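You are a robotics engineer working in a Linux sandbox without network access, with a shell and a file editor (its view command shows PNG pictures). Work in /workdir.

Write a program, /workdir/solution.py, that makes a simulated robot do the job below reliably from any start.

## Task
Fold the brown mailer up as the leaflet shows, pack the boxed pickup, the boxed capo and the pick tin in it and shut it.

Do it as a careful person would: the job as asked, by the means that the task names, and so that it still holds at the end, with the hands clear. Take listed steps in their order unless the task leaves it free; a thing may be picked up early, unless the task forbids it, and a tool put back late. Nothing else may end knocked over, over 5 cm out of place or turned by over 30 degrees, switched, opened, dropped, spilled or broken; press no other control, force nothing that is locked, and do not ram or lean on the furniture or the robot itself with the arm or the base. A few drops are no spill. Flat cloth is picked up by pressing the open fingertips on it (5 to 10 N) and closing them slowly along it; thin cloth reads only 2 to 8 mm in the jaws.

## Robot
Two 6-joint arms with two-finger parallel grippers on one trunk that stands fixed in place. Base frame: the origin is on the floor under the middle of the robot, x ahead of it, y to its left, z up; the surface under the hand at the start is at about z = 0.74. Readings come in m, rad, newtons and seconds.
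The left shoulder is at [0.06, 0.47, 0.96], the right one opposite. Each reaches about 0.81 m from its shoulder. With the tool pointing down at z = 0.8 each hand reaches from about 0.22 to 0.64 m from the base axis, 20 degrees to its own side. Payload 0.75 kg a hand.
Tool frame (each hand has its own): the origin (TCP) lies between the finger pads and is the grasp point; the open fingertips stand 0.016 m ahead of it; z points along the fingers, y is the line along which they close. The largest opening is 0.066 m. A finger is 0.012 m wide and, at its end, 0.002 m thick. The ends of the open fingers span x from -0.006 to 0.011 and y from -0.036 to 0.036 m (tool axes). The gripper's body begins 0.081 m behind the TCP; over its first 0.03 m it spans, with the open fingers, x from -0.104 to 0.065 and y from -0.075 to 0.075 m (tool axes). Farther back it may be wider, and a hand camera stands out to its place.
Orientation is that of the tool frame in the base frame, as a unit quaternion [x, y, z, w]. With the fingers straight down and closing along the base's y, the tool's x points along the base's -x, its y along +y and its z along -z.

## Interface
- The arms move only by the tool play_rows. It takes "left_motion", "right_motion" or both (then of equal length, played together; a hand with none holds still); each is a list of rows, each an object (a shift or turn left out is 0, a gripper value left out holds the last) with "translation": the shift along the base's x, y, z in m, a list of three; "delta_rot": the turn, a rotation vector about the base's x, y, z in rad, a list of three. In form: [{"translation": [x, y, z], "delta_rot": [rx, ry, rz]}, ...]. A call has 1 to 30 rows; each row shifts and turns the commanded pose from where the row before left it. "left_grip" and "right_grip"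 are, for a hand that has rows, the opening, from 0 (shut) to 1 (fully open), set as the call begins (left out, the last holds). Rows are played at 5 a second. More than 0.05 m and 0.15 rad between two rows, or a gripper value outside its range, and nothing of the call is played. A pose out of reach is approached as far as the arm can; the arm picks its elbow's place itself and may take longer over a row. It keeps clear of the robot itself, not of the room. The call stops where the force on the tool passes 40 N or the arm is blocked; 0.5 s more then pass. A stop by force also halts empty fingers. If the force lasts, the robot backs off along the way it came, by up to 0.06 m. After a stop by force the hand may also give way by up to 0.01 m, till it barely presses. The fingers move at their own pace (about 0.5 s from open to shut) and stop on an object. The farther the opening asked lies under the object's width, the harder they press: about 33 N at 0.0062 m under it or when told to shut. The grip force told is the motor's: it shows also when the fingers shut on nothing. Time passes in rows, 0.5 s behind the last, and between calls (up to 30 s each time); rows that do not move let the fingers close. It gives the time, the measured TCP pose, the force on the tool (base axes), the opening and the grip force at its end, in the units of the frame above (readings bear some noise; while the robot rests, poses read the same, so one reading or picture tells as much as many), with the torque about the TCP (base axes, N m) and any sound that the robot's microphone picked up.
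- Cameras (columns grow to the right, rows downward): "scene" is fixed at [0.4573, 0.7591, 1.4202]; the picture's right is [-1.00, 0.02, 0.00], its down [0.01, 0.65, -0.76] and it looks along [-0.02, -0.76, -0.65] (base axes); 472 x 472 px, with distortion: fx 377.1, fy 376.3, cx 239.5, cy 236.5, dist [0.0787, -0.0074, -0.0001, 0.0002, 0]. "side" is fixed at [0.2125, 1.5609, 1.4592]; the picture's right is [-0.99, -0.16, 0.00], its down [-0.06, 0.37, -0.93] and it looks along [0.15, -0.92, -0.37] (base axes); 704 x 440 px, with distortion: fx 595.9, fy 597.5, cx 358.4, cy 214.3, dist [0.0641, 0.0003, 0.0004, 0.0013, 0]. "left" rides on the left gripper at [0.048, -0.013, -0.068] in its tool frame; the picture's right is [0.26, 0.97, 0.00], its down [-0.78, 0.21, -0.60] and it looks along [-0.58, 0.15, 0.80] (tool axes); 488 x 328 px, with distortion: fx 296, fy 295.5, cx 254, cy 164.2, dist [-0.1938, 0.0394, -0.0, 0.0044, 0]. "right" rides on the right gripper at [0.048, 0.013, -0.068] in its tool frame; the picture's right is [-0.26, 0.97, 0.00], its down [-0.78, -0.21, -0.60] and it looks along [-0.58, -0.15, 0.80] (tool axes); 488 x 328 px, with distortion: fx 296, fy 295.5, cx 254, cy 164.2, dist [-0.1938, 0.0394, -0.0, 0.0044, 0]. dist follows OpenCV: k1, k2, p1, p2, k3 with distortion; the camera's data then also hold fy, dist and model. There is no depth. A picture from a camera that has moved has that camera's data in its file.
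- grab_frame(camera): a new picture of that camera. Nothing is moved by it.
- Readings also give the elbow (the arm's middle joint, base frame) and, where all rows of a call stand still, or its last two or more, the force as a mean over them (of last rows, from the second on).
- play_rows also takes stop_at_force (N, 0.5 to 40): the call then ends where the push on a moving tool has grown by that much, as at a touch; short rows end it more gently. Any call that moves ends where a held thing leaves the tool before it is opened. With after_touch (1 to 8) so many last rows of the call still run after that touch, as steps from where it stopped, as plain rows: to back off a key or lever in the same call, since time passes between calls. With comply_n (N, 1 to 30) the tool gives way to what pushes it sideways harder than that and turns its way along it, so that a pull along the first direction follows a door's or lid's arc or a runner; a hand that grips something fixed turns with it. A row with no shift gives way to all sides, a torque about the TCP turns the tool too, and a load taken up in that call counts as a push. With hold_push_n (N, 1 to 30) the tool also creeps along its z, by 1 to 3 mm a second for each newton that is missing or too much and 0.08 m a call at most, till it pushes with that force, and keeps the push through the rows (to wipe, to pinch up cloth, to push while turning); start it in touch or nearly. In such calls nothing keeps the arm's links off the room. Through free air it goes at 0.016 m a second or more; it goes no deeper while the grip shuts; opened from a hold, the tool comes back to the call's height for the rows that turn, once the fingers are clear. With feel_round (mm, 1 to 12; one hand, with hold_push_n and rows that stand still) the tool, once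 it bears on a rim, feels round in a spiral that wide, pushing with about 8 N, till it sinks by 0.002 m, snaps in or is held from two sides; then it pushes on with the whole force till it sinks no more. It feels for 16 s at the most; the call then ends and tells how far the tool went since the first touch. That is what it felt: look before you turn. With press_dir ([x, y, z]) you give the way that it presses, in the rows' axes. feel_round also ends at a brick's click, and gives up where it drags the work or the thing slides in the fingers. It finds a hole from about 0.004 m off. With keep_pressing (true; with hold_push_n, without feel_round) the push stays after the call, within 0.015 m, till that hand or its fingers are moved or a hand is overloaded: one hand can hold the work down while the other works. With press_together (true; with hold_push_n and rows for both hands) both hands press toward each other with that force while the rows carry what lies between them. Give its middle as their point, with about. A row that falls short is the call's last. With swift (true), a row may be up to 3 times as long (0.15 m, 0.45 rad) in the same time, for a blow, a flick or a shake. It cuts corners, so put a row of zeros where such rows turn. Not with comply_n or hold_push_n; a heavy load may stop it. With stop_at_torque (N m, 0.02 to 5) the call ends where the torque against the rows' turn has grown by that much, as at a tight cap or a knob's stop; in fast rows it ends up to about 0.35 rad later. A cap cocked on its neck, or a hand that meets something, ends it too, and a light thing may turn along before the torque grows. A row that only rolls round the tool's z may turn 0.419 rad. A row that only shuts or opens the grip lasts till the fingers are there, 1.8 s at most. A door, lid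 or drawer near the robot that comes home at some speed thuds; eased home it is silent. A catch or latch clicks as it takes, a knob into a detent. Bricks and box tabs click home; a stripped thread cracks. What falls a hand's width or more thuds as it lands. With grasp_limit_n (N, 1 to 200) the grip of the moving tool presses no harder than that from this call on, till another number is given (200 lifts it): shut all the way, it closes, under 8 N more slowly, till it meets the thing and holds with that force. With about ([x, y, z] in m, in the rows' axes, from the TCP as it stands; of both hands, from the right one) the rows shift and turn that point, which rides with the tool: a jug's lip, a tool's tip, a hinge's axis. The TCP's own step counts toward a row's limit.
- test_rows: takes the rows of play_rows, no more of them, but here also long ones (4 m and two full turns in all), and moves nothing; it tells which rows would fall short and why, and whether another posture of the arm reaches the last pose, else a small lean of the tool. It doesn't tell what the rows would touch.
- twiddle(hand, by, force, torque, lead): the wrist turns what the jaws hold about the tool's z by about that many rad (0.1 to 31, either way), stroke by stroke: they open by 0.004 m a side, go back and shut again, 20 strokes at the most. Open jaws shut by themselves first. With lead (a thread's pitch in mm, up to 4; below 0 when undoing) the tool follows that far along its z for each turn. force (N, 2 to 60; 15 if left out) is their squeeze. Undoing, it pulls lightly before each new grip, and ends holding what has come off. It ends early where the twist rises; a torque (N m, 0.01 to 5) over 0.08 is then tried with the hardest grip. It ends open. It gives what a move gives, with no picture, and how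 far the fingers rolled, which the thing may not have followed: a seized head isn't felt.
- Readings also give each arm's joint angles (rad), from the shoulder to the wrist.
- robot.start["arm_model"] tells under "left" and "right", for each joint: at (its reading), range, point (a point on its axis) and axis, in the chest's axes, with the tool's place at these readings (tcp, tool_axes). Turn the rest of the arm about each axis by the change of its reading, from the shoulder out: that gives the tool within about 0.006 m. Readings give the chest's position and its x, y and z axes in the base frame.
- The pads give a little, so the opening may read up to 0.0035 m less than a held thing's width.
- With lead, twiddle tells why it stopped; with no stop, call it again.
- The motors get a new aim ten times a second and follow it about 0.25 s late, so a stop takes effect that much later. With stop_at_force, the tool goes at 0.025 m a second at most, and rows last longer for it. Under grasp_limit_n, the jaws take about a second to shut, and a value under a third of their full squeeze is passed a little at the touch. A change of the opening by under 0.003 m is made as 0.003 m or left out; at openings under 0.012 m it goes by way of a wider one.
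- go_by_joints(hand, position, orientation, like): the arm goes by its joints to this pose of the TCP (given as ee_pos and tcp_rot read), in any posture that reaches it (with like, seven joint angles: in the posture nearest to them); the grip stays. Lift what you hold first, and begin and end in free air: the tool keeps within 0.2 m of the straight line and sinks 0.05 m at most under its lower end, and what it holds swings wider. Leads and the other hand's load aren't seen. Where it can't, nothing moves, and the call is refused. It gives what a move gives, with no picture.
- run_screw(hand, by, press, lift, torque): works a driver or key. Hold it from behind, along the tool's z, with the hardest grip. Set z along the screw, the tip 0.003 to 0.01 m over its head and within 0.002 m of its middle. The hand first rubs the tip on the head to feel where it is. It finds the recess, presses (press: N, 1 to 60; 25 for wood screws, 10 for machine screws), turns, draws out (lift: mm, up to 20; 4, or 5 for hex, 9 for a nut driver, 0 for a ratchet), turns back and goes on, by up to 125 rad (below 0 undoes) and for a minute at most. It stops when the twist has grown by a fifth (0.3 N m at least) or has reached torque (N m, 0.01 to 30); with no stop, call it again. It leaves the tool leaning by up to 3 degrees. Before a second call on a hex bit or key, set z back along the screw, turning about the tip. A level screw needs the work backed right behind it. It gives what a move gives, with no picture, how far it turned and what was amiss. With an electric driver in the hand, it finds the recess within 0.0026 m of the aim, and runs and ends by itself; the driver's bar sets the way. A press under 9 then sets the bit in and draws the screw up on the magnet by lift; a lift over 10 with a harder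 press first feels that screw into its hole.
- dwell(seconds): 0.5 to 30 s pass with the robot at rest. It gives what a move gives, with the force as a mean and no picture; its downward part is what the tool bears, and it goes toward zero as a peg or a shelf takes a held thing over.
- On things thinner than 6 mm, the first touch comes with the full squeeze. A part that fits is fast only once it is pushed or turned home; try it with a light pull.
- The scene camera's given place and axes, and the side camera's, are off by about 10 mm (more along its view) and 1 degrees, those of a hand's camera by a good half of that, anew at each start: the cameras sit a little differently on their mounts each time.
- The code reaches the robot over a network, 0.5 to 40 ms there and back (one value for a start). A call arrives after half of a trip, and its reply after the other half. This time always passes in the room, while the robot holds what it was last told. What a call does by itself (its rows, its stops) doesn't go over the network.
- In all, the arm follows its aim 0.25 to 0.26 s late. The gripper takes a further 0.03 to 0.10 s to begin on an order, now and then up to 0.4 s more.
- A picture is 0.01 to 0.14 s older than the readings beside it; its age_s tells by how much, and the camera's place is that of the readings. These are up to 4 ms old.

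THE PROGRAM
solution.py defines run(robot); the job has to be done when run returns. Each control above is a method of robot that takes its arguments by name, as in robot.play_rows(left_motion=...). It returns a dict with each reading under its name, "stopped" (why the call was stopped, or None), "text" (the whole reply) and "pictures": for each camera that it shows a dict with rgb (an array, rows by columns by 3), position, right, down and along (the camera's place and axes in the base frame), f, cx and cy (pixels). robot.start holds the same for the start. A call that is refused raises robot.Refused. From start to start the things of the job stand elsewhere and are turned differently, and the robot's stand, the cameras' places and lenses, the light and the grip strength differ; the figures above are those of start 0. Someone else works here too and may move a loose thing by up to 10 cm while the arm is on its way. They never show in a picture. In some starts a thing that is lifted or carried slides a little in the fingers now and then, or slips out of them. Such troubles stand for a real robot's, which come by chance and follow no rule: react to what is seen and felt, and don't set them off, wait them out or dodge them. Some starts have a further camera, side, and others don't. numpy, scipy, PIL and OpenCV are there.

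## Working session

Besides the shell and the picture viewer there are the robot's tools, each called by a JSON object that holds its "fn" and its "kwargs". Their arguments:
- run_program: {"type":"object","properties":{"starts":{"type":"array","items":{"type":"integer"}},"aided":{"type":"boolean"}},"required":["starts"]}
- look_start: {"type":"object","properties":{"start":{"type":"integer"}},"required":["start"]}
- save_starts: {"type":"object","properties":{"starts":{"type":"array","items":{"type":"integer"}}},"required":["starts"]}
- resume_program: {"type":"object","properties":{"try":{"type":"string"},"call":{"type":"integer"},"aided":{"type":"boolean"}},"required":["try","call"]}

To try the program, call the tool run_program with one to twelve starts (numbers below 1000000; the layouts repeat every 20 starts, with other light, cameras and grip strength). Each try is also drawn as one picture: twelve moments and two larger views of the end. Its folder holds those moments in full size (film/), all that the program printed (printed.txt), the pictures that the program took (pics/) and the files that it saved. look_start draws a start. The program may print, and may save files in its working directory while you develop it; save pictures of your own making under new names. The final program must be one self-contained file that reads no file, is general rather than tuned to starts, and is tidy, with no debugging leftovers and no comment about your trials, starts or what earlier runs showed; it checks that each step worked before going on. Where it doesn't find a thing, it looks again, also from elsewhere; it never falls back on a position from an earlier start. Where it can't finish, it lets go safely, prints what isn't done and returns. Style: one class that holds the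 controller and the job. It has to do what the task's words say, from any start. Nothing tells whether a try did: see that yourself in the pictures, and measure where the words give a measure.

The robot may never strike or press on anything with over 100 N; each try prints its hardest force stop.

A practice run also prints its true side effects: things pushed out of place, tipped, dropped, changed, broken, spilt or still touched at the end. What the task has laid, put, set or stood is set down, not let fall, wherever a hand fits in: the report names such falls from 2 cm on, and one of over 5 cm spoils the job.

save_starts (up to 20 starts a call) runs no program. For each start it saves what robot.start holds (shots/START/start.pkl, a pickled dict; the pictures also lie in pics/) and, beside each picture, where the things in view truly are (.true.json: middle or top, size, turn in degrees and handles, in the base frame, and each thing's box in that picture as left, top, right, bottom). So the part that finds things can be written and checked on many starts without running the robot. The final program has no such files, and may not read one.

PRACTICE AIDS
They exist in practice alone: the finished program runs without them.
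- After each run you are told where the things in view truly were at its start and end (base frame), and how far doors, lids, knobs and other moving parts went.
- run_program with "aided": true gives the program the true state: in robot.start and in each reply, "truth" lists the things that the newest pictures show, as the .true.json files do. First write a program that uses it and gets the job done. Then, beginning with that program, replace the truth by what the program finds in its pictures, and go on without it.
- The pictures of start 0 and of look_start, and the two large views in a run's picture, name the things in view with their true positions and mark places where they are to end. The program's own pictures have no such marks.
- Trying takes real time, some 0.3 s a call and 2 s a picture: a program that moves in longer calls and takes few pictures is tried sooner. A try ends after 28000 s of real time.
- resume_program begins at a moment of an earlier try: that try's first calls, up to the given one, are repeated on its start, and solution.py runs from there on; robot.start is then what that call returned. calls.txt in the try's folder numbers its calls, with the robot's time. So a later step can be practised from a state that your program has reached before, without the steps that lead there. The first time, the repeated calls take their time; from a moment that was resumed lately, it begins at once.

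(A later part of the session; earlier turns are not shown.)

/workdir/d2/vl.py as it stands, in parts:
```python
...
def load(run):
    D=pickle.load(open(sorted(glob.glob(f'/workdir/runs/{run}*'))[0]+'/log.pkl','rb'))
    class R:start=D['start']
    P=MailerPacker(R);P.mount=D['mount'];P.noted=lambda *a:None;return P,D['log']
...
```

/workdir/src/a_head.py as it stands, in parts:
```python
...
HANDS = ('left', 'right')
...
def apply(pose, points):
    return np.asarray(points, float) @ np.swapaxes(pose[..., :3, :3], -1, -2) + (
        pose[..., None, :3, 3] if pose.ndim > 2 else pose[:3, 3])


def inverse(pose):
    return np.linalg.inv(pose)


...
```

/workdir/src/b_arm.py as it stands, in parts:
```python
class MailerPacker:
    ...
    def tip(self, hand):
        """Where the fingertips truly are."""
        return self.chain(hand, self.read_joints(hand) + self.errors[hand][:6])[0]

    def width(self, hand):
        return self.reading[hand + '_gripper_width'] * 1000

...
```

```bash
cd /workdir && grep -v "look [lr]1 .* d[89]\.\|d1[0-9]\." runs/065_start107/out.txt | cut -c1-190 | head -70; echo; grep -v "look [lr]1 .* d[89]\.\|d1[0-9]\." runs/065_start104/out.txt | cut -c1-190 | head -70
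```

```text
CAL [-3.8 -2.7  0.2] shakes [1 0 1 1 1 1 0 1] agree 0.96 ['200:1.00', '200:1.00']
    left [ 1.  -0.6  0.4 -3.   0.7  6.1 -4.4 -2.1 -7.2 -0.2 -0.3  0.2]
    right [-1.  -0.2  0.3  0.9  2.3 -2.5 -2.7 -1.5 -6.6  0.   0.  -0.3]
61 look l1 158:1.00 e[-0.2  0.2 -0.9] d1.2 
83 look l1 206:1.00 e[-0.6 -0.3 -0.4] d1.3 
105 look l1 163:0.98 e[-0.6 -0.1 -0.6] d1.2 
CAL [-4.4 -2.2 -0.6] shakes [1 1 1 1 1 1 0 1 1 1 1 1 1 1] agree 0.93 ['200:1.00', '200:0.97']
    left [ 0.8 -0.4  0.3 -3.   0.8  6.1 -4.5 -2.1 -7.2 -0.2 -0.3  0.3]
    right [-0.9 -0.6  0.8  0.9  2.  -2.4 -2.5 -1.4 -6.6  0.1 -0.1 -0.3]
CHECK 0 171 t=295 [295. 186. -91.] 
182 look l1 149:0.99 e[-0.6 -0.4  0.2] d1.0 
    6:5/56/2 13:15/52/2 20:24/49/2 28:31/49/2 33:36/49/2
213 caught: box[ 1.  1. -0.] LBE=13 w66.0 e[ 1. -3. -1.]
218 up: box[ 1.  1. -0.] LBE=63 w36.3 e[-1.  0. -2.]
220 top: box[ 1.  1. -0.] LBE=152 w36.2 e[-0.  0. -1.]
223 free: box[ 1.  1. -0.] LBE=92 w36.0 e[ 2. -1. -1.]
227 look l1 128:1.00 e[ 0.9 -0.6  0.1] d1.5 LBE=93(92)~1
CHECK 1 230 t=386 [293. 180. -90.] LBE=92
241 look r1 171:0.95 e[0.4 0.3 0.3] d1.4 
TROUBLE 2 245 the arm was stopped: stopped in row 5 (right hand): the force on the tool passed its limit at 40 N (the readings are from after the stop); the commanded pose is now the measure
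248 trouble: box[-1. -0.  1.] RBE=2 w0.0 e[-1. -1. -0.] w57.4 e[0. 0. 0.]
260 look l1 172:0.99 e[-1.5 -0.9 -0.1] d1.4 
266 pinch: box[ 2.  0. -1.] LBE=101 w3.6 e[11. 12. 14.]
273 look r1 165:0.95 e[-0.4 -0.5 -0.2] d1.2 
281 look l1 149:0.91 e[ 0.4  0.1 -0.3] d1.4 
292 look r1 118:0.97 e[-0.2 -0.7 -0.2] d1.2 
    6:0/19/0
312 caught: box[-25.  -1.   0.] LBE=91 w65.8 e[-2.  2.  3.]
    6:-0/19/0
335 caught: box[-26.  -1.   0.]  w66.0 e[-2.  4.  2.]
    6:-0/22/0
354 caught: box[-26.  -1.   0.]  w65.8 e[-3.  4.  3.]
    6:0/21/0
374 caught: box[-26.  -1.   0.]  w66.0 e[-3.  3.  2.]
    6:1/20/0
394 caught: box[-27.  -1.   0.]  w66.0 e[-2.  4.  2.]
TROUBLE 2 394 the edge did not come up ['right_back_ear', 'fold_up', 'fold_flat']
397 trouble: box[-27.  -1.   0.]  w0.0 e[ 2. -1.  4.] w66.0 e[-2.  4.  2.]

CAL [-2.7  8.   0.1] shakes [1 1 0 1 1 1 1 1] agree 0.95 ['200:1.00', '200:1.00']
    left [ 0.9 -0.3  0.3 -0.4  1.3 -0.3 -0.5  6.5  4.5 -0.2  0.5  0.4]
    right [-0.1 -0.   0.   2.4 -1.4 -1.5  0.8  1.8 -9.   0.1  0.6 -0.2]
63 look l1 108:0.95 e[-1.6 -2.2  0.4] d1.3 
86 look l1 116:0.98 e[-0.7 -2.   0.6] d1.5 
111 look l1 146:0.95 e[-0.2 -3.  -0. ] d1.2 
CAL [-2.5  2.8 -0.1] shakes [1 1 1 0 1 1 1 1 1 1 1 1 1 1] agree 0.91 ['200:1.00', '200:1.00']
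    left [ 0.6 -0.  -0.  -0.6  1.3 -0.4 -0.4  6.5  4.5 -0.2  0.4  0.4]
    right [-0.3 -0.6  0.6  2.6 -1.3 -1.7  1.   1.7 -9.2 -0.   0.5 -0.2]
CHECK 0 178 t=295 [304. 193. -95.] 
189 look l1 115:0.94 e[ 0.2 -1.9  0.3] d1.4 
    6:3/50/2 13:14/47/2 20:22/44/3 28:32/41/2 33:37/41/2
223 caught: box[-1. -0. -1.] LBE=14 w66.0 e[-1. -2. -3.]
228 up: box[-1. -0. -1.] LBE=61 w36.0 e[-2. -1. -3.]
230 top: box[-1. -0. -1.] LBE=154 w36.0 e[-1.  0. -3.]
233 free: box[-1. -0. -1.] LBE=94 w36.0 e[ 1. -2. -3.]
237 look l1 118:0.99 e[ 1.4 -1.3  0.8] d1.3 LBE=93(94)~9
242 look l2 113:0.98 e[ 1.  -0.7  0.8] d0.9 LBE=95(94)~8
246 look l3 100:0.94 e[ 1.  -0.9  0.8] d0.7 LBE=95(94)~1
CHECK 1 249 t=408 [304. 188. -95.] LBE=94
262 look r1 164:0.96 e[0.4 0.1 0.5] d1.6 
    6:7/54/2 13:15/46/3 20:25/44/3 28:34/44/2 33:39/44/2
294 caught: box[-2.  0.  2.] RBE=15 w66.0 e[-1. -0.  2.]
299 up: box[-2. -1.  2.] RBE=56 w36.3 e[ 3.  3. -3.]
301 top: box[-2. -1.  2.] RBE=152 w36.0 e[ 0.  3. -0.]
304 free: box[-2. -1.  2.] RBE=92 w36.0 e[-2.  1. -2.]
308 look r1 82:1.00 e[ 1.7 -0.8  0. ] d1.6 RBE=94(92)~1
CHECK 2 311 t=513 [304. 190. -94.] LBE=94 RBE=92
322 look l1 109:1.00 e[ 0.7 -0.4  0.1] d1.1 
    6:-0/58/2 13:4/58/2 20:7/58/2 28:12/58/3 33:-1/20/0
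354 caught: box[ 1. -1. -1.]  w65.4 e[ 0. -1. -3.]
    6:-0/57/2 13:4/57/2 20:6/57/2 28:11/57/3 33:-0/19/0
386 caught: box[ 2. -1. -1.]  w66.0 e[ 1. -3. -4.]
TROUBLE 3 391 the arm was stopped: stopped in row 1 (left hand): the force on the tool passed its limit at 40 N (the readings are from after the stop); the commanded pose is now the measured
394 trouble: box[ 2.  0. -1.]  w65.7 e[0. 0. 0.] w0.0 e[ 4.  1. -0.]
406 look l1 140:0.98 e[-0.  -0.4  0.4] d1.0 
417 look l1 143:0.96 e[ 0.5 -1.4  0.5] d1.0 
    6:0/18/0
438 caught: box[26.  1.  1.]  w66.0 e[ 1. -1. -2.]
    6:0/18/0
458 caught: box[26.  1.  1.]  w66.0 e[-0.  0. -2.]
    6:0/18/0
477 caught: box[26.  1.  1.]  w66.0 e[-0. -1. -1.]
    6:0/18/0
498 caught: box[26.  1.  1.]  w65.7 e[ 0.  0. -2.]
    6:0/21/0
519 caught: box[26.  1.  1.]  w65.7 e[ 0. -1. -1.]
TROUBLE 3 519 the edge did not come up ['left_hook', 'fold_up', 'fold_flat']
522 trouble: box[26.  1.  1.]  w65.7 e[ 0. -1. -1.] w0.0 e[-2.  5. 18.]
```

```bash
cd /workdir && grep -v "look [lr]1 .* d[89]\.\|d1[0-9]\." runs/065_start133/out.txt | cut -c1-170; cat d2/sheet.py
```

```text
CAL [-5.2  0.  -0.6] shakes [1 0 0 1 0 1 0 1] agree 0.99 ['197:1.00', '198:1.00']
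    left [-0.9  0.1  0.   2.2  0.4 -0.2 -1.3  1.1 12.4 -0.3  0.1 -0. ]
    right [ 0.3 -0.2  0.2 -1.2  1.5 -1.1 -0.9  5.4  5.7 -0.2  0.4  0.1]
63 look l1 177:0.99 e[-0.2  0.9 -0.5] d1.1 
85 look l1 127:1.00 e[-0.5  1.5 -0.3] d1.1 
CAL [-0.5  1.8 -0.4] shakes [1 1 1 1 1 1 0 1 1 1 1 1 1 1] agree 0.96 ['188:1.00', '199:1.00']
    left [-0.7  0.6 -0.7  2.3  0.8 -0.4 -1.1  0.9 12.4 -0.5 -0.  -0. ]
    right [ 0.2  0.4 -0.4 -1.2  1.6 -1.4 -0.5  5.6  5.1 -0.2  0.2  0.1]
CHECK 0 150 t=256 [298. 186. -91.] 
161 look l1 160:0.93 e[-0.4 -1.5 -0. ] d1.3 
    6:4/50/2 13:15/47/2 18:2/20/0
190 caught: box[-1.  1. -1.] LBE=2 w65.9 e[-1. -2. -1.]
    6:7/51/2 13:19/44/3 20:26/41/2 28:51/22/0
222 caught: box[ 0.  1. -1.] LBE=24 w65.9 e[-1. -2. -1.]
227 up: box[ 0.  1. -1.] LBE=59 w35.9 e[-4. -0. -2.]
229 top: box[ 0.  1. -1.] LBE=148 w35.5 e[-2. -0.  0.]
232 free: box[ 0.  1. -1.] LBE=89 w35.5 e[ 0. -1. -2.]
237 look l1 67:0.93 e[-0.9  1.6  0.1] d1.3 LBE=91(89)~12
242 look l2 128:0.95 e[-0.2 -1.6  0.3] d1.1 LBE=90(89)~1
CHECK 1 245 t=398 [297. 177. -92.] LBE=89
257 look r1 146:0.99 e[ 0.4 -0.8  0.4] d1.2 
    6:11/54/2 13:14/50/2 20:24/47/3 28:33/44/3 33:40/44/3
290 caught: box[-3.  1.  2.] RBE=15 w65.9 e[-0. -2.  1.]
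295 up: box[-3.  1.  2.] RBE=60 w35.9 e[ 4.  2. -2.]
297 top: box[-3.  1.  2.] RBE=152 w35.5 e[2. 1. 1.]
300 free: box[-3.  1.  2.] RBE=93 w35.9 e[ 1. -2.  1.]
305 look r1 152:0.97 e[-2.2  1.1  0.6] d1.3 RBE=92(93)~1
CHECK 2 308 t=507 [298. 182. -90.] RBE=93 LBE=89
314 pinch: box[-1.  2. -1.]  w1.9 e[ 0. -5. -3.]
322 look r1 154:1.00 e[-1.  -3.   0.5] d1.1 
330 look l1 135:1.00 e[-0.1 -2.   0.4] d1.0 
341 look l1 194:0.99 e[-0.  -2.1  0.7] d1.1 
    6:1/57/2 13:3/57/2 20:7/57/3 28:12/57/3 36:18/57/2 43:27/57/1 50:31/57/2
377 caught: box[ 1.  0. -1.] LI=5 LT=10 w65.9 e[-0. -3. -2.]
383 up: box[ 1.  0. -1.] LO=12 LI=21 LT=42 w36.6 e[-2. -2. -1.]
385 top: box[ 1.  0. -1.] LO=-0 LI=17 LT=155 w36.3 e[-1. -1. -1.]
388 free: box[ 1.  0. -1.] LI=9 LT=91 w35.9 e[ 1. -2. -0.]
392 look l1 180:1.00 e[-1.1 -0.9  0.6] d1.1 LT=95(91)~3
CHECK 3 395 t=637 [297. 185. -95.] RBE=93 LBE=89 LI=9 LT=91
407 look r1 152:0.97 e[-1.2 -1.   0.5] d1.2 
    6:0/60/2 13:4/61/3 20:7/61/3 28:12/61/3 36:18/61/2 43:32/60/2 50:40/60/2
444 caught: box[-2.  1.  1.] RT=16 w65.9 e[ 0. -1. -0.]
449 up: box[-3.  1.  1.] RO=11 RT=54 RI=12 w36.6 e[ 3.  1. -3.]
451 top: box[-3.  1.  1.] RO=-0 RT=157 w36.3 e[3. 1. 0.]
454 free: box[-3.  1.  1.] RT=92 RI=2 w35.9 e[ 0. -1.  0.]
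458 look r1 206:0.99 e[-0.4 -1.3 -0.1] d1.2 RT=82(92)~2 RI=13(2)~3
CHECK 4 461 t=733 [299. 186. -95.] RT=92 RBE=93 LBE=89 LI=9 LT=91
469 pinch: box[-0.  0.  0.]  w1.9 e[ 1. -3. -3.]
479 look r1 199:0.77 e[0.  0.3 0.4] d1.5 B=18(9)~2 RT=81(92)~3 RI=12(2)~4
484 look r1 175:0.98 e[1.  0.2 0.4] d1.8 F=4(0)~1 B=5(-1)~2 L=-3(5)~3 RT=80(92)~3 RI=12(2)~4
499 up: box[1. 5. 1.] F=35 w37.0 e[ 4. -9. -9.]
501 top: box[3. 8. 2.] F=143 RFE=-16 LFE=-16 w36.6 e[ 9. -6.  6.]
504 free: box[3. 8. 2.] F=79 RFE=-12 LFE=-12 w35.9 e[-3. -2. -3.]
510 look r1 166:0.94 e[-2.  -1.7 -0. ] d1.5 F=79(79)~0 RT=81(92)~3 RI=13(1)~4
CHECK 5 511 t=836 [363. 151.  -6.] F=79 RFE=-12 RT=92 LFE=-12 RBE=92 LBE=89 LI=9 LT=91
519 pinch: box[1. 2. 0.] LBE=92 w1.9 e[ 0.  1. -2.]
529 LOST right 1 [-30.6 -11.2   2.6]
533 LOST right 1 [-29.6 -11.2   2.6]
537 LOST right 1 [-29.6 -11.2   2.6]
541 LOST right 1 [-29.6 -11.2   2.6]
545 LOST right 1 [-29.6 -11.2   2.6]
549 LOST right 1 [-29.6 -11.2   1.6]
TROUBLE 6 549 the mailer is not to be seen ['right_front_ear', 'bring', 'look']
552 trouble: box[  4. -31.   2.] tilt9 LFE=-9 L=5 T=3 w1.9 e[ 0.  1. -2.] w65.9 e[ 1. -0. -1.]
563 LOST left 1 [-29.6 -11.2   1.6]
567 look l1 273:0.75 e[0.6 0.5 0.9] d1.5 B=42(-0)~5 RT=81(90)~4 RI=12(1)~4
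575 pinch: box[-0.  1.  0.] L=0 T=1 w1.9 e[ 1. -1. -2.]
585 look r1 194:0.78 e[ 1.5 -0.5 -0.4] d1.4 B=42(5)~5 RT=79(90)~3 RI=11(1)~3
591 pinch: box[-1. -2.  0.] tilt4 F=81 RFE=-10 B=3 LFE=-7 w1.9 e[ 4. -4. -8.]
593 top: box[2. 1. 2.] tilt5 F=70 RFE=142 w3.0 e[ 8.  7. -2.]
598 free: box[-3. -1. -1.] tilt4 F=75 RFE=84 w25.2 e[ 2. -3. -2.]
602 look r1 90:0.81 e[-6.1 -3.   2.1] d1.9 B=42(4)~3 RFE=79(84)~5 RBE=98(92)~1 RT=80(90)~3 RI=11(1)~4
608 look r2 115:0.76 e[-2.4 -1.2  0.8] d1.0 B=41(4)~3 RFE=78(84)~4 RBE=100(92)~1 RT=80(90)~3 RI=11(1)~4
616 look r1 134:0.80 e[-1.4 -0.2 -0.1] d1.2 B=41(4)~5 RBE=100(92)~5 RT=80(90)~3 RI=10(1)~4
CHECK 6 619 t=1044 [394. 156. -54.] F=75 RFE=84 B=4 RT=90 LFE=-7 RBE=92 LBE=89 LI=8 LT=90
625 pinch: box[-0.  2.  0.] tilt3  w1.9 e[-0. -1. -3.]
631 look r1 170:0.71 e[-0.2  0.   0.2] d1.4 B=86(59)~3 RBE=100(92)~5 RT=80(90)~3 RI=9(1)~3
638 pinch: box[0. 0. 1.] B=60 LBE=88 w1.9 e[ 1. -5. -4.]
640 raised: box[-8.  5.  1.] RO=41 B=64 RT=69 RI=-5 LBE=92 w2.6 e[17. -0. -4.]
648 look r1 119:0.76 e[-1.8 -0.4  0.1] d1.2 B=86(65)~5 RBE=100(92)~5 RO=20(21)~2 RT=77(85)~5 RI=9(-0)~4
652 look r2 175:0.85 e[-0.8 -2.   0.2] d0.9 B=82(65)~3 RBE=100(92)~5 RO=20(21)~1 RT=75(85)~3 RI=13(-0)~3
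TROUBLE 7 652 the right outer panel stands at 20 degrees ['right_side', 'side_wall', 'expect']
655 trouble: box[-1.  2. -0.] RO=21 RT=85 RI=-0 w1.9 e[ -8.  -6. -10.] w65.9 e[-1. -6. -2.]
668 look l1 219:0.74 e[6.6 1.3 0.4] d1.2 F=88(75)~1 B=82(24)~5 RBE=100(92)~5 RT=75(85)~5 RI=12(-0)~5
674 pinch: box[-3. -6. -0.] tilt23 B=24 LBE=89 T=-1 w0.0 e[-2.  0. -4.]
TROUBLE 7 674 the left hand missed the card ['right_side', 'hold_ear', 'pinch']
677 trouble: box[-3. -6. -0.] tilt23  w0.0 e[-2.  0. -4.] w65.9 e[-1. -5.  2.]
import sys,pickle,cv2,numpy as np,glob
run=sorted(glob.glob(f'/workdir/runs/{sys.argv[1]}*'))[0]
L=pickle.load(open(run+'/log.pkl','rb'))
P=[(f"{l['n']} {l.get('tag','')}",)+l['pic']+(l['box'],l['n']) for l in L if 'pic' in l]
if len(sys.argv)<3:print([(p[0],p[1][:2]) for p in P]);sys.exit()
N=[int(i) for i in sys.argv[2].split(',')] if ':' not in sys.argv[2] else range(*map(int,sys.argv[2].split(':')))
sel=[p for p in P if p[4] in N]
sys.path.insert(0,'/workdir/dev');from vis0 import proj
out=[];W,H=480,340;span=float(sys.argv[3]) if len(sys.argv)>3 else .55
for tag,c,p,box,_ in sel:
    im=p['rgb'][...,::-1]
    if c in('left','right'):im=cv2.resize(cv2.rotate(im,cv2.ROTATE_180),(W,322));im=np.vstack([im,np.zeros((H-322,W,3),np.uint8)])
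    else:
        ce=box[:3,3]/1000+box[:3,1]*.03+[0,0,.06]
        u=proj(p,ce);k=W/(span*p['f']/np.linalg.norm(ce-p['position']))
        im=cv2.warpAffine(im,np.array([[k,0,W/2-k*u[0]],[0,k,H/2-k*u[1]]]),(W,H),flags=cv2.INTER_CUBIC)
    im=(255*(im/255.)**.75).astype(np.uint8);cv2.putText(im,f'{tag} {c}',(4,H-6),0,.55,(0,255,255),2);out.append(im)
n=min(3 if len(out)in(5,6,9) else 4,len(out))
while len(out)%n:out.append(out[0]*0)
cv2.imwrite('/workdir/tmp/a.png',np.vstack([np.hstack(out[i:i+n]) for i in range(0,len(out),n)]))
```

```bash
cd /workdir && ls -la --time-style=full-iso runs/065_start133/ | awk '{print $7,$9}' | head -8; sed -i "s/L=pickle.load(open(run+'\/log.pkl','rb'))/L=pickle.load(open(run+'\/log.pkl','rb'))['log']/" d2/sheet.py; python3 d2/sheet.py 065_start133 469,479,519,529,550,551,575,653; cat > d2/lg.py <<'E'
import sys;sys.path.insert(0,'/workdir/d2')
from vl import *
P,L=load(sys.argv[1]);a,b=map(int,sys.argv[2:4])
for l in L:
    if a<=l['n']<=b and 'left_ee_pos' in l:
        P.reading=l;P.errors=l['errors'];o=''
        for h in (sys.argv[4:] or HANDS):o+=f" | {h[0]} {apply(inverse(l['box']),P.tip(h)[:3,3])} e{l['box'][:3,:3].T@(P.tip(h)-l['goal'][h])[:3,3]} F{np.round(l[h+'_contact_force'])} w{P.width(h):.1f}"
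        print(l['n'],'/'.join(w for w in l['where'][1:] if w not in('move','move_hands','play','call'))[-28:],o,(l['stopped'] or '')[:30])
E
python3 d2/lg.py 065_start107 240 252;python3 d2/lg.py 065_start104 385 398
```

```text
 
15:15:33.253822539 .
14:39:39.779747016 ..
00:00:00.000000000 calls.txt
14:45:39.823762203 ck_0.pkl
14:50:54.801690677 ck_1.pkl
14:54:22.600164026 ck_2.pkl
14:58:30.243794698 ck_3.pkl
240 fold_up/look/view/snap/wait  | l [-44.1  91.9   6.1] e[ 0.9 -0.1 -0.3] F[ 6. -5. 16.] w0.0 | r [241.8 -12.5 206.2] e[-1.3 -0.4  0.1] F[-2. -2.  1.] w65.5 
242 /fold_flat/catch_edge/travel  | l [-43.2  92.5   6. ] e[ 0.7 -0.1 -0.4] F[ 5. -4. 14.] w0.0 | r [127.8  92.2  90.5] e[-3.   0.2  0.5] F[ -8. -14.   0.] w65.5 
243 /fold_flat/catch_edge/travel  | l [-43.2  92.5   6. ] e[ 0.7 -0.1 -0.4] F[ 5. -5. 15.] w0.0 | r [130.9  92.2  12.7] e[ 0.1  0.2 -0.3] F[-11. -18.   3.] w65.5 
244 d_flat/catch_edge/touch_down  | l [-43.4  92.4   6. ] e[ 0.5 -0.2 -0.4] F[ 5. -5. 14.] w0.0 | r [130.9  92.1   6.3] e[0.1 0.1 4.3] F[-11. -16.   9.] w66.0 
245 lat/catch_edge/close_lightly  | l [-44.5  91.9   3.8] e[-0.7 -0.7 -0.2] F[-2.  3.  2.] w0.0 | r [127.8  95.5   5.6] e[5.  3.5 3.1] F[ 8. 12. -1.] w57.4 stopped in row 5 (right hand):
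249 let_go  | l [-30.7 107.3  18.4] e[13.2 14.7 14.4] F[-0. -1. -7.] w24.0 | r [127.8  95.6   5.6] e[-0.   0.1  0. ] F[ 8. 11. -1.] w57.4 
250 let_go  | l [-36.9  97.1  57.9] e[13.2 15.2 15.8] F[ 8. -6. -8.] w24.0 | r [127.8  95.5   5.5] e[-0.   0.  -0.1] F[ 6. 10. -2.] w57.4 
251 let_go  | l [-37.1  96.6  57.7] e[13.  14.7 15.7] F[ 7. -6. -7.] w24.0 | r [127.8  95.5   5.5] e[-0.   0.  -0.1] F[ 6. 10. -2.] w66.0 
252 let_go  | l [-36.9  96.3  57.8] e[13.2 14.4 15.8] F[ 5. -5. -8.] w24.0 | r [132.9  93.9  44.4] e[ 0.3 -1.7 -1. ] F[14. 22. -5.] w66.0 
385 fold_up/fold_flat/catch_edge  | l [-222.3   -2.9   19.3] e[ 1.1 -2.9 -3.8] F[2. 0. 5.] w66.0 | r [60.9  1.4  7. ] e[ 4.5  0.7 -0.4] F[ 0. -0. 21.] w0.0 
387 /fold_flat/catch_edge/travel  | l [-217.8   -1.6   11.1] e[ 1.  -1.6 -3.8] F[2. 0. 4.] w66.0 | r [61.   1.4  6.9] e[ 4.6  0.7 -0.4] F[-0. -0. 22.] w0.0 
388 /fold_flat/catch_edge/travel  | l [-217.6   -1.5    9.4] e[ 1.3 -1.5 -3.6] F[1. 0. 4.] w66.0 | r [60.9  1.4  7. ] e[ 4.5  0.7 -0.4] F[ 1.  0. 21.] w0.0 
389 fold_flat/catch_edge/correct  | l [-219.5   -3.4    8.7] e[-0.6 -3.4 -4.3] F[ 6. -1. -3.] w66.0 | r [60.9  1.4  7. ] e[ 4.5  0.7 -0.4] F[ 1. -0. 22.] w0.0 
390 d_flat/catch_edge/touch_down  | l [-220.3   -2.4    3.7] e[-1.5 -2.4  1.7] F[-6.  2. 33.] w66.0 | r [60.8  1.7  6.9] e[ 4.4  1.1 -0.5] F[ 1.  2. 20.] w0.0 
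391 d_flat/catch_edge/touch_down  | l [-220.4   -2.5    4.1] e[-1.6 -2.5  3.6] F[-2. -0.  7.] w65.7 | r [60.4  1.7  7.1] e[ 4.   1.  -0.3] F[1. 2. 1.] w0.0 stopped in row 1 (left hand): 
395 let_go  | l [-220.3   -2.4    4.2] e[0.1 0.  0.1] F[-1. -1.  5.] w65.7 | r [60.2  1.7  7.2] e[ 3.9  1.1 -0.2] F[2. 2. 1.] w0.0 
396 let_go  | l [-225.2   -2.2   40.9] e[-0.  -0.  -2.9] F[-0. -1. -8.] w66.0 | r [60.1  1.6  7.3] e[ 3.8  1.  -0.1] F[ 0.  2. -0.] w0.0 
397 let_go  | l [-225.2   -2.    41.2] e[-0.   0.2 -2.6] F[-0. -1. -8.] w66.0 | r [35.2 10.9 46. ] e[-21.2  10.2  38.6] F[ 1.  2. -7.] w23.9 
398 let_go  | l [-224.9   -1.2   42.7] e[ 0.3  1.  -1.1] F[-0. -1. -7.] w66.0 | r [54.9  5.7 81.5] e[-21.5   5.1  39.5] F[ 7. 12. -6.] w23.9 
```

View /workdir/tmp/a.png

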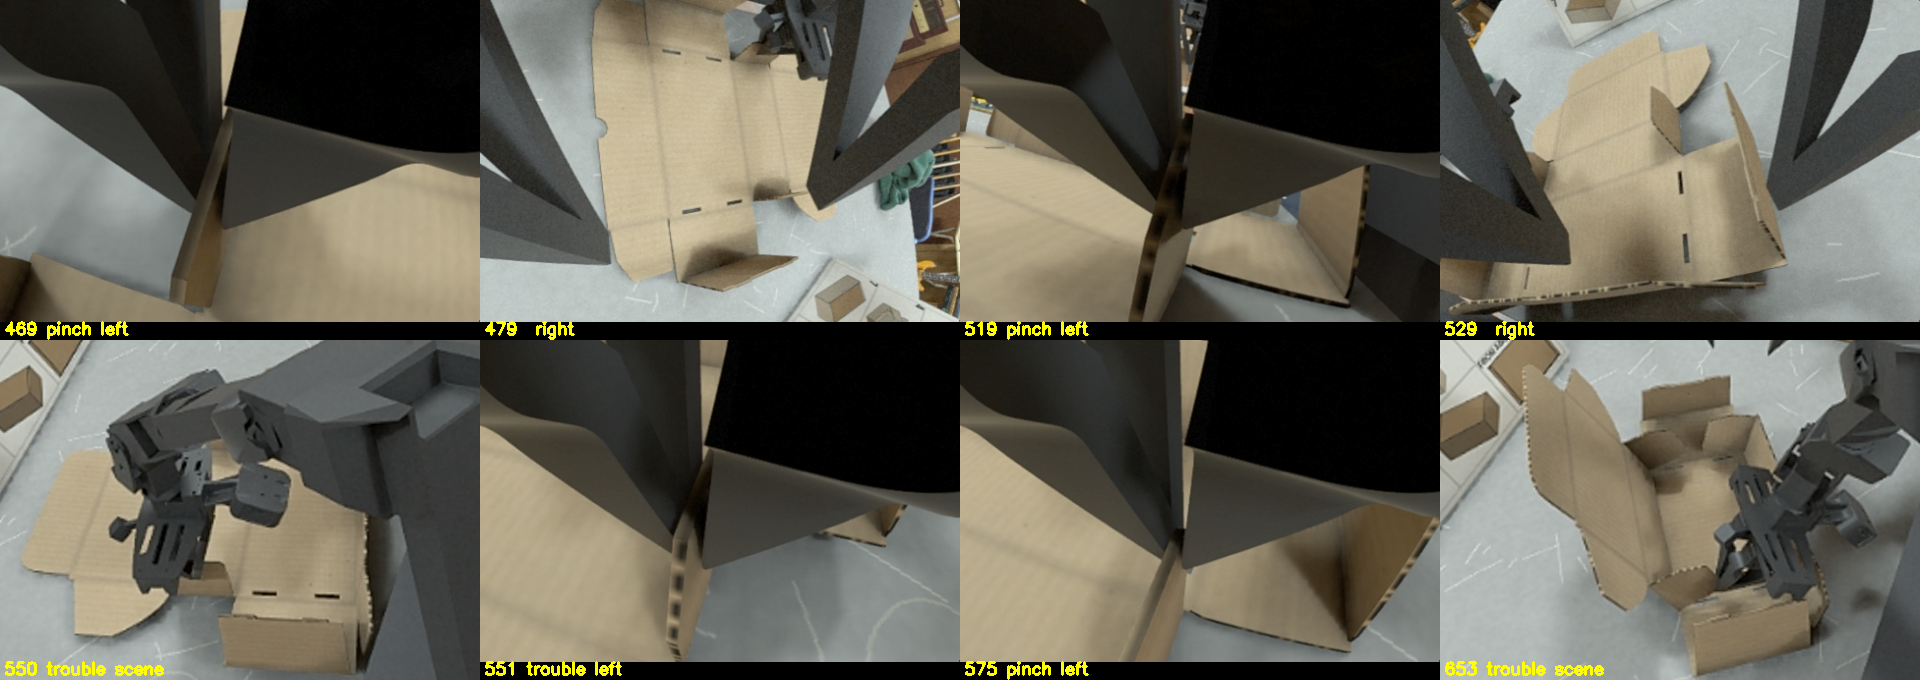

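```bash
cd /workdir; wc -l src/* d2/*.py; cat mk.sh; cat src/a_head.py
```

```text
   149 src/a2_sight.py
   213 src/a_head.py
   346 src/b2_see.py
   258 src/b_arm.py
   336 src/c_ops.py
   218 src/d_job.py
    10 d2/ang.py
    91 d2/devsub.py
    80 d2/dry.py
    62 d2/j1.py
    30 d2/j2.py
     8 d2/j3.py
     8 d2/lg.py
    62 d2/opt.py
    20 d2/sheet.py
    13 d2/tt.py
    35 d2/vl.py
  1939 total
(cat src/a_head.py src/a2_sight.py src/b_arm.py src/b2_see.py src/c_ops.py src/d_job.py d2/devsub.py; echo "$1") > solution.py
"""Fold a roll-end mailer from its flat blank, pack three goods in it and shut it.

Lengths are in mm and angles in degrees, but joint angles in rad. A pose is a 4 x 4 matrix; a hand's
pose has the tool's axes and its origin between the fingertips. The mailer's frame lies on the table
under the middle of its floor, with y toward the lid.
"""
import functools
import itertools
import re

import cv2
import numpy as np
from scipy.ndimage import map_coordinates
from scipy.optimize import least_squares
from scipy.spatial import cKDTree
from scipy.spatial.transform import Rotation

X, Y, UP = np.eye(3)
HANDS = ('left', 'right')
SIDE = {'left': -1, 'right': 1}
OTHER = {'left': 'right', 'right': 'left'}
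TABLE = 740.0
OPEN = 66.0
PACK_SLANT = 19
SHUT_SLANT = 12
BOARD = 9.0

# Where the mailer has to lie for the hands to reach each part of it: x, y and turn.
FLAT_SPOT = 295, 190, -95
FRONT_SPOT = 366, 148, -7
RIGHT_EAR_SPOT = 325, 190, -76
RIGHT_WALL_SPOT = 398, 158, -52
LEFT_EAR_SPOT = 405, 152, -72
LEFT_WALL_SPOT = 400, 150, -101
PACK_SPOT = 358, 92, -12
SHUT_SPOT = 352, 140, -85

# The goods: size, tint (the logarithms of red and of blue over green, and their spread) and place along the mailer.
GOODS = {'boxed pickup': ((100, 45, 22), ((-0.12, 0.34), 0.24), 3),
         'boxed capo': ((85, 36, 18), ((-0.46, -0.15), 0.2), 53.5),
         'pick tin': ((60, 42, 16), ((0.1, -0.78), 0.3), -50.5)}
GOODS_AREAS = (390, -200), (500, -130), (310, -260), (330, -70), (460, -280), (360, 80), (390, -200)


class Trouble(Exception):
    """A step did not work."""


def unit(v):
    v = np.asarray(v, float)
    return v / np.linalg.norm(v, axis=-1, keepdims=True)


def cos_sin(angle):
    return np.cos(np.radians(angle)), np.sin(np.radians(angle))


def pose_of(rot=np.eye(3), origin=(0, 0, 0)):
    shape = np.broadcast_shapes(np.shape(rot)[:-2], np.shape(origin)[:-1])
    pose = np.zeros(shape + (4, 4))
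    pose[..., :3, :3], pose[..., :3, 3], pose[..., 3, 3] = rot, origin, 1
    return pose


def shift(*by):
    return pose_of(origin=np.asarray(by[0] if len(by) == 1 else by, float))


def spin(axis, angle, about=(0, 0, 0)):
    """The turn by an angle about a line."""
    c, s = cos_sin(np.asarray(angle)[..., None, None])
    cross = np.cross(np.eye(3), unit(axis))
    rot = np.eye(3) + s * cross + (1 - c) * cross @ cross
    return pose_of(rot, np.asarray(about, float) - rot @ np.asarray(about, float))


def apply(pose, points):
    return np.asarray(points, float) @ np.swapaxes(pose[..., :3, :3], -1, -2) + (
        pose[..., None, :3, 3] if pose.ndim > 2 else pose[:3, 3])


def inverse(pose):
    return np.linalg.inv(pose)


def turn_between(a, b):
    return Rotation.from_matrix(b[:3, :3] @ a[:3, :3].T).as_rotvec()


def blend(a, b, part):
    rot = Rotation.from_rotvec(turn_between(a, b) * part).as_matrix() @ a[:3, :3]
    return pose_of(rot, a[:3, 3] + part * (b[:3, 3] - a[:3, 3]))


def on_table(x, y, yaw):
    return shift(np.stack([x, y, np.full(np.shape(x), TABLE)], -1)) @ spin(UP, yaw)


def spot_of(pose):
    return np.array([pose[0, 3], pose[1, 3], np.degrees(np.arctan2(pose[1, 0], pose[0, 0]))])


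def hand_pose(tip, camera, lean=0, toward=0):
    """Fingers down with the camera's side at one bearing, then leant toward another."""
    x = np.array([*cos_sin(camera), 0])
    upright = pose_of(np.c_[x, np.cross(-UP, x), -UP])
    return shift(tip) @ spin([*cos_sin(toward + 90), 0], lean) @ upright


# The blank: for each panel its parent, a point of its crease, the way it points and its outline.
def oblong(x0, x1, y0, y1):
    return [(x0, y0), (x1, y0), (x1, y1), (x0, y1)]


def cut_out():
    ear = [(100, 64.3), (153.5, 64.3), (158.5, 69), (158.5, 113), (133, 126), (100, 128.3)]
    wing = [(92.8, 133), (102, 134.5), (112, 138.7), (122, 145.5), (132, 155.5), (143, 169), (153, 183.5),
            (153, 222.3), (92.8, 243.5)]
    tuck = [(88, 250.2), (87.6, 292), (85.3, 301), (80, 308), (71, 312.3)]
    panels = {
        'floor': (None, (0, 61.6), (0, -1), oblong(-103.2, 103.2, -61.6, 61.6)),
        'front': ('floor', (0, -61.6), (0, -1), oblong(-100, 100, -130.7, -61.6)),
        'back': ('floor', (0, 61.6), (0, 1), oblong(-100, 100, 61.6, 130.5)),
        'lid': ('back', (0, 130.5), (0, 1), oblong(-92.8, 92.8, 130.5, 250.2)),
        'tuck': ('lid', (0, 250.2), (0, 1), tuck + [(-x, y) for x, y in tuck[::-1]])}
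    for name, side in SIDE.items():
        for part, parent, crease, outline in (
                ('front ear', 'front', 100, np.multiply(ear, (1, -1))), ('back ear', 'back', 100, ear),
                ('wing', 'lid', 92.8, wing), ('outer', 'floor', 103.2, oblong(103.2, 172.6, -63, 63)),
                ('top', name + ' outer', 172.6, oblong(172.6, 179.1, -58.6, 58.6)),
                ('inner', name + ' top', 179.1, [(179.1, -58.5), (247.3, -56.2), (247.3, 56.2), (179.1, 58.5)])):
            panels[f'{name} {part}'] = parent, (side * crease, 0), (side, 0), np.multiply(outline, (side, 1))
    return panels


def grid(low, high, step):
    axes = [np.linspace(a, b, int(np.ceil((b - a) / c)) + 1) for a, b, c in np.broadcast(low, high, step)]
    return np.stack(np.meshgrid(*axes), -1).reshape(-1, len(axes))


def fill(outline):
    """Points spread over a panel."""
    outline = np.array(outline, np.float32)
    inside = [p for p in grid(outline.min(0), outline.max(0), 9) if cv2.pointPolygonTest(outline, p, True) > -2]
    return np.c_[inside, np.full(len(inside), CARD / 2)]


def branch(name):
    """The numbers of a panel and of all that hang on it."""
    return [list(PANELS).index(name)] + [number for child in PANELS if PANELS[child][0] == name for number in branch(child)]


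BLOCK = grid((-0.5, -0.5, 0), (0.5, 0.5, 1), (0.25, 0.25, 1))
CARD = 3.0
PANELS = cut_out()
BRANCHES = {name: branch(name) for name in PANELS}
PANEL_POINTS = {name: fill(panel[3]) for name, panel in PANELS.items()}


def crease(name, angle):
    """What folding a panel by an angle does to it, in the axes of the flat blank."""
    _, point, way, _ = PANELS[name]
    return spin(np.cross([*way, 0], UP), angle, [*point, CARD / 2])


def panel_poses(folds):
    poses = {None: np.eye(4)}
    for name, (parent, *_) in PANELS.items():
        poses[name] = poses[parent] @ crease(name, folds[name]) if folds.get(name) else poses[parent]
    return poses


@functools.lru_cache(64)
def stacked_poses(angles):
    poses = panel_poses(dict(zip(PANELS, angles)))
    return np.array([poses[name] for name in PANELS])


def grip_at(x, y, bearing, camera):
    """A pinch on the flat blank: the fingers point along a bearing, the camera to their left (1) or right (-1)."""
    along = np.array([*cos_sin(bearing), 0])
    side = camera * np.cross(UP, along)
    return pose_of(np.c_[side, np.cross(along, side), along], (x, y, CARD / 2))


# The arms: waist, shoulder, elbow, forearm roll, wrist pitch and wrist roll.
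TCP_TO_TIP = shift(2.5, 0, 16)
WRIST_TO_TOOL = np.array([[0, 0, 1.0], [0, 1, 0], [-1, 0, 0]])
JOINT_STIFFNESS = np.array([75, 265, 227, 14, 37, 14.0]) * 1000
JOINT_SAG = np.array([0, 0.042, 0.021, 0.07, 0.055, 0]) / 1000
JOINT_FRICTION = np.array([0.0028, 0, 0.0073, 0.0027, 0.0034, 0.003])
SHOULDER_FRICTION = 0.03 / 1000
BEYOND_REACH = -0.1
PLATFORM_EDGE, PLATFORM_TOP = 180, 833
GRIPPER_BLOCKS = np.array([((-27, -76, -118), (23, 76, -91)), ((35, -34, -108), (60, 34, -84)),
                           ((-118, -30, -153), (-27, 30, -106)), ((-35, -35, -246), (30, 35, -118))], float)
GRIPPER_CORNERS = np.array([(x, y, z) for block in GRIPPER_BLOCKS
                            for x in block[:, 0] for y in block[:, 1] for z in block[:, 2]])

GRIPPER_BODY = np.vstack([grid(*block, 18) for block in GRIPPER_BLOCKS])
CLEARANCE = 24
ARM_ERRORS = np.r_[np.radians([1, 1, 1, 2, 2, 1.5]), 8, 8, 8, np.radians([1, 1, 1])]
CAMERA_SHAKE = np.r_[0.7, 0.7, 0.7, np.radians([0.2, 0.2, 0.2])]
EDGE_NOISE = 1.5
SEARCH_SPAN = np.array([132, 168, 49])
BARE_TABLE = (195, -110), (640, 540)
FREE_SPACE = np.array([(1, 0, 530), (1, 0.7, 770)])


def gripper_points(width):
    fingers = [(x * (6 + back / 3), side * (width / 2 + outer * back * 0.3), -back)
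               for back in range(0, 73, 12) for x in (-1, 1) for side in (-1, 1) for outer in (0, 1)]
    return np.vstack([GRIPPER_BODY, fingers])
```

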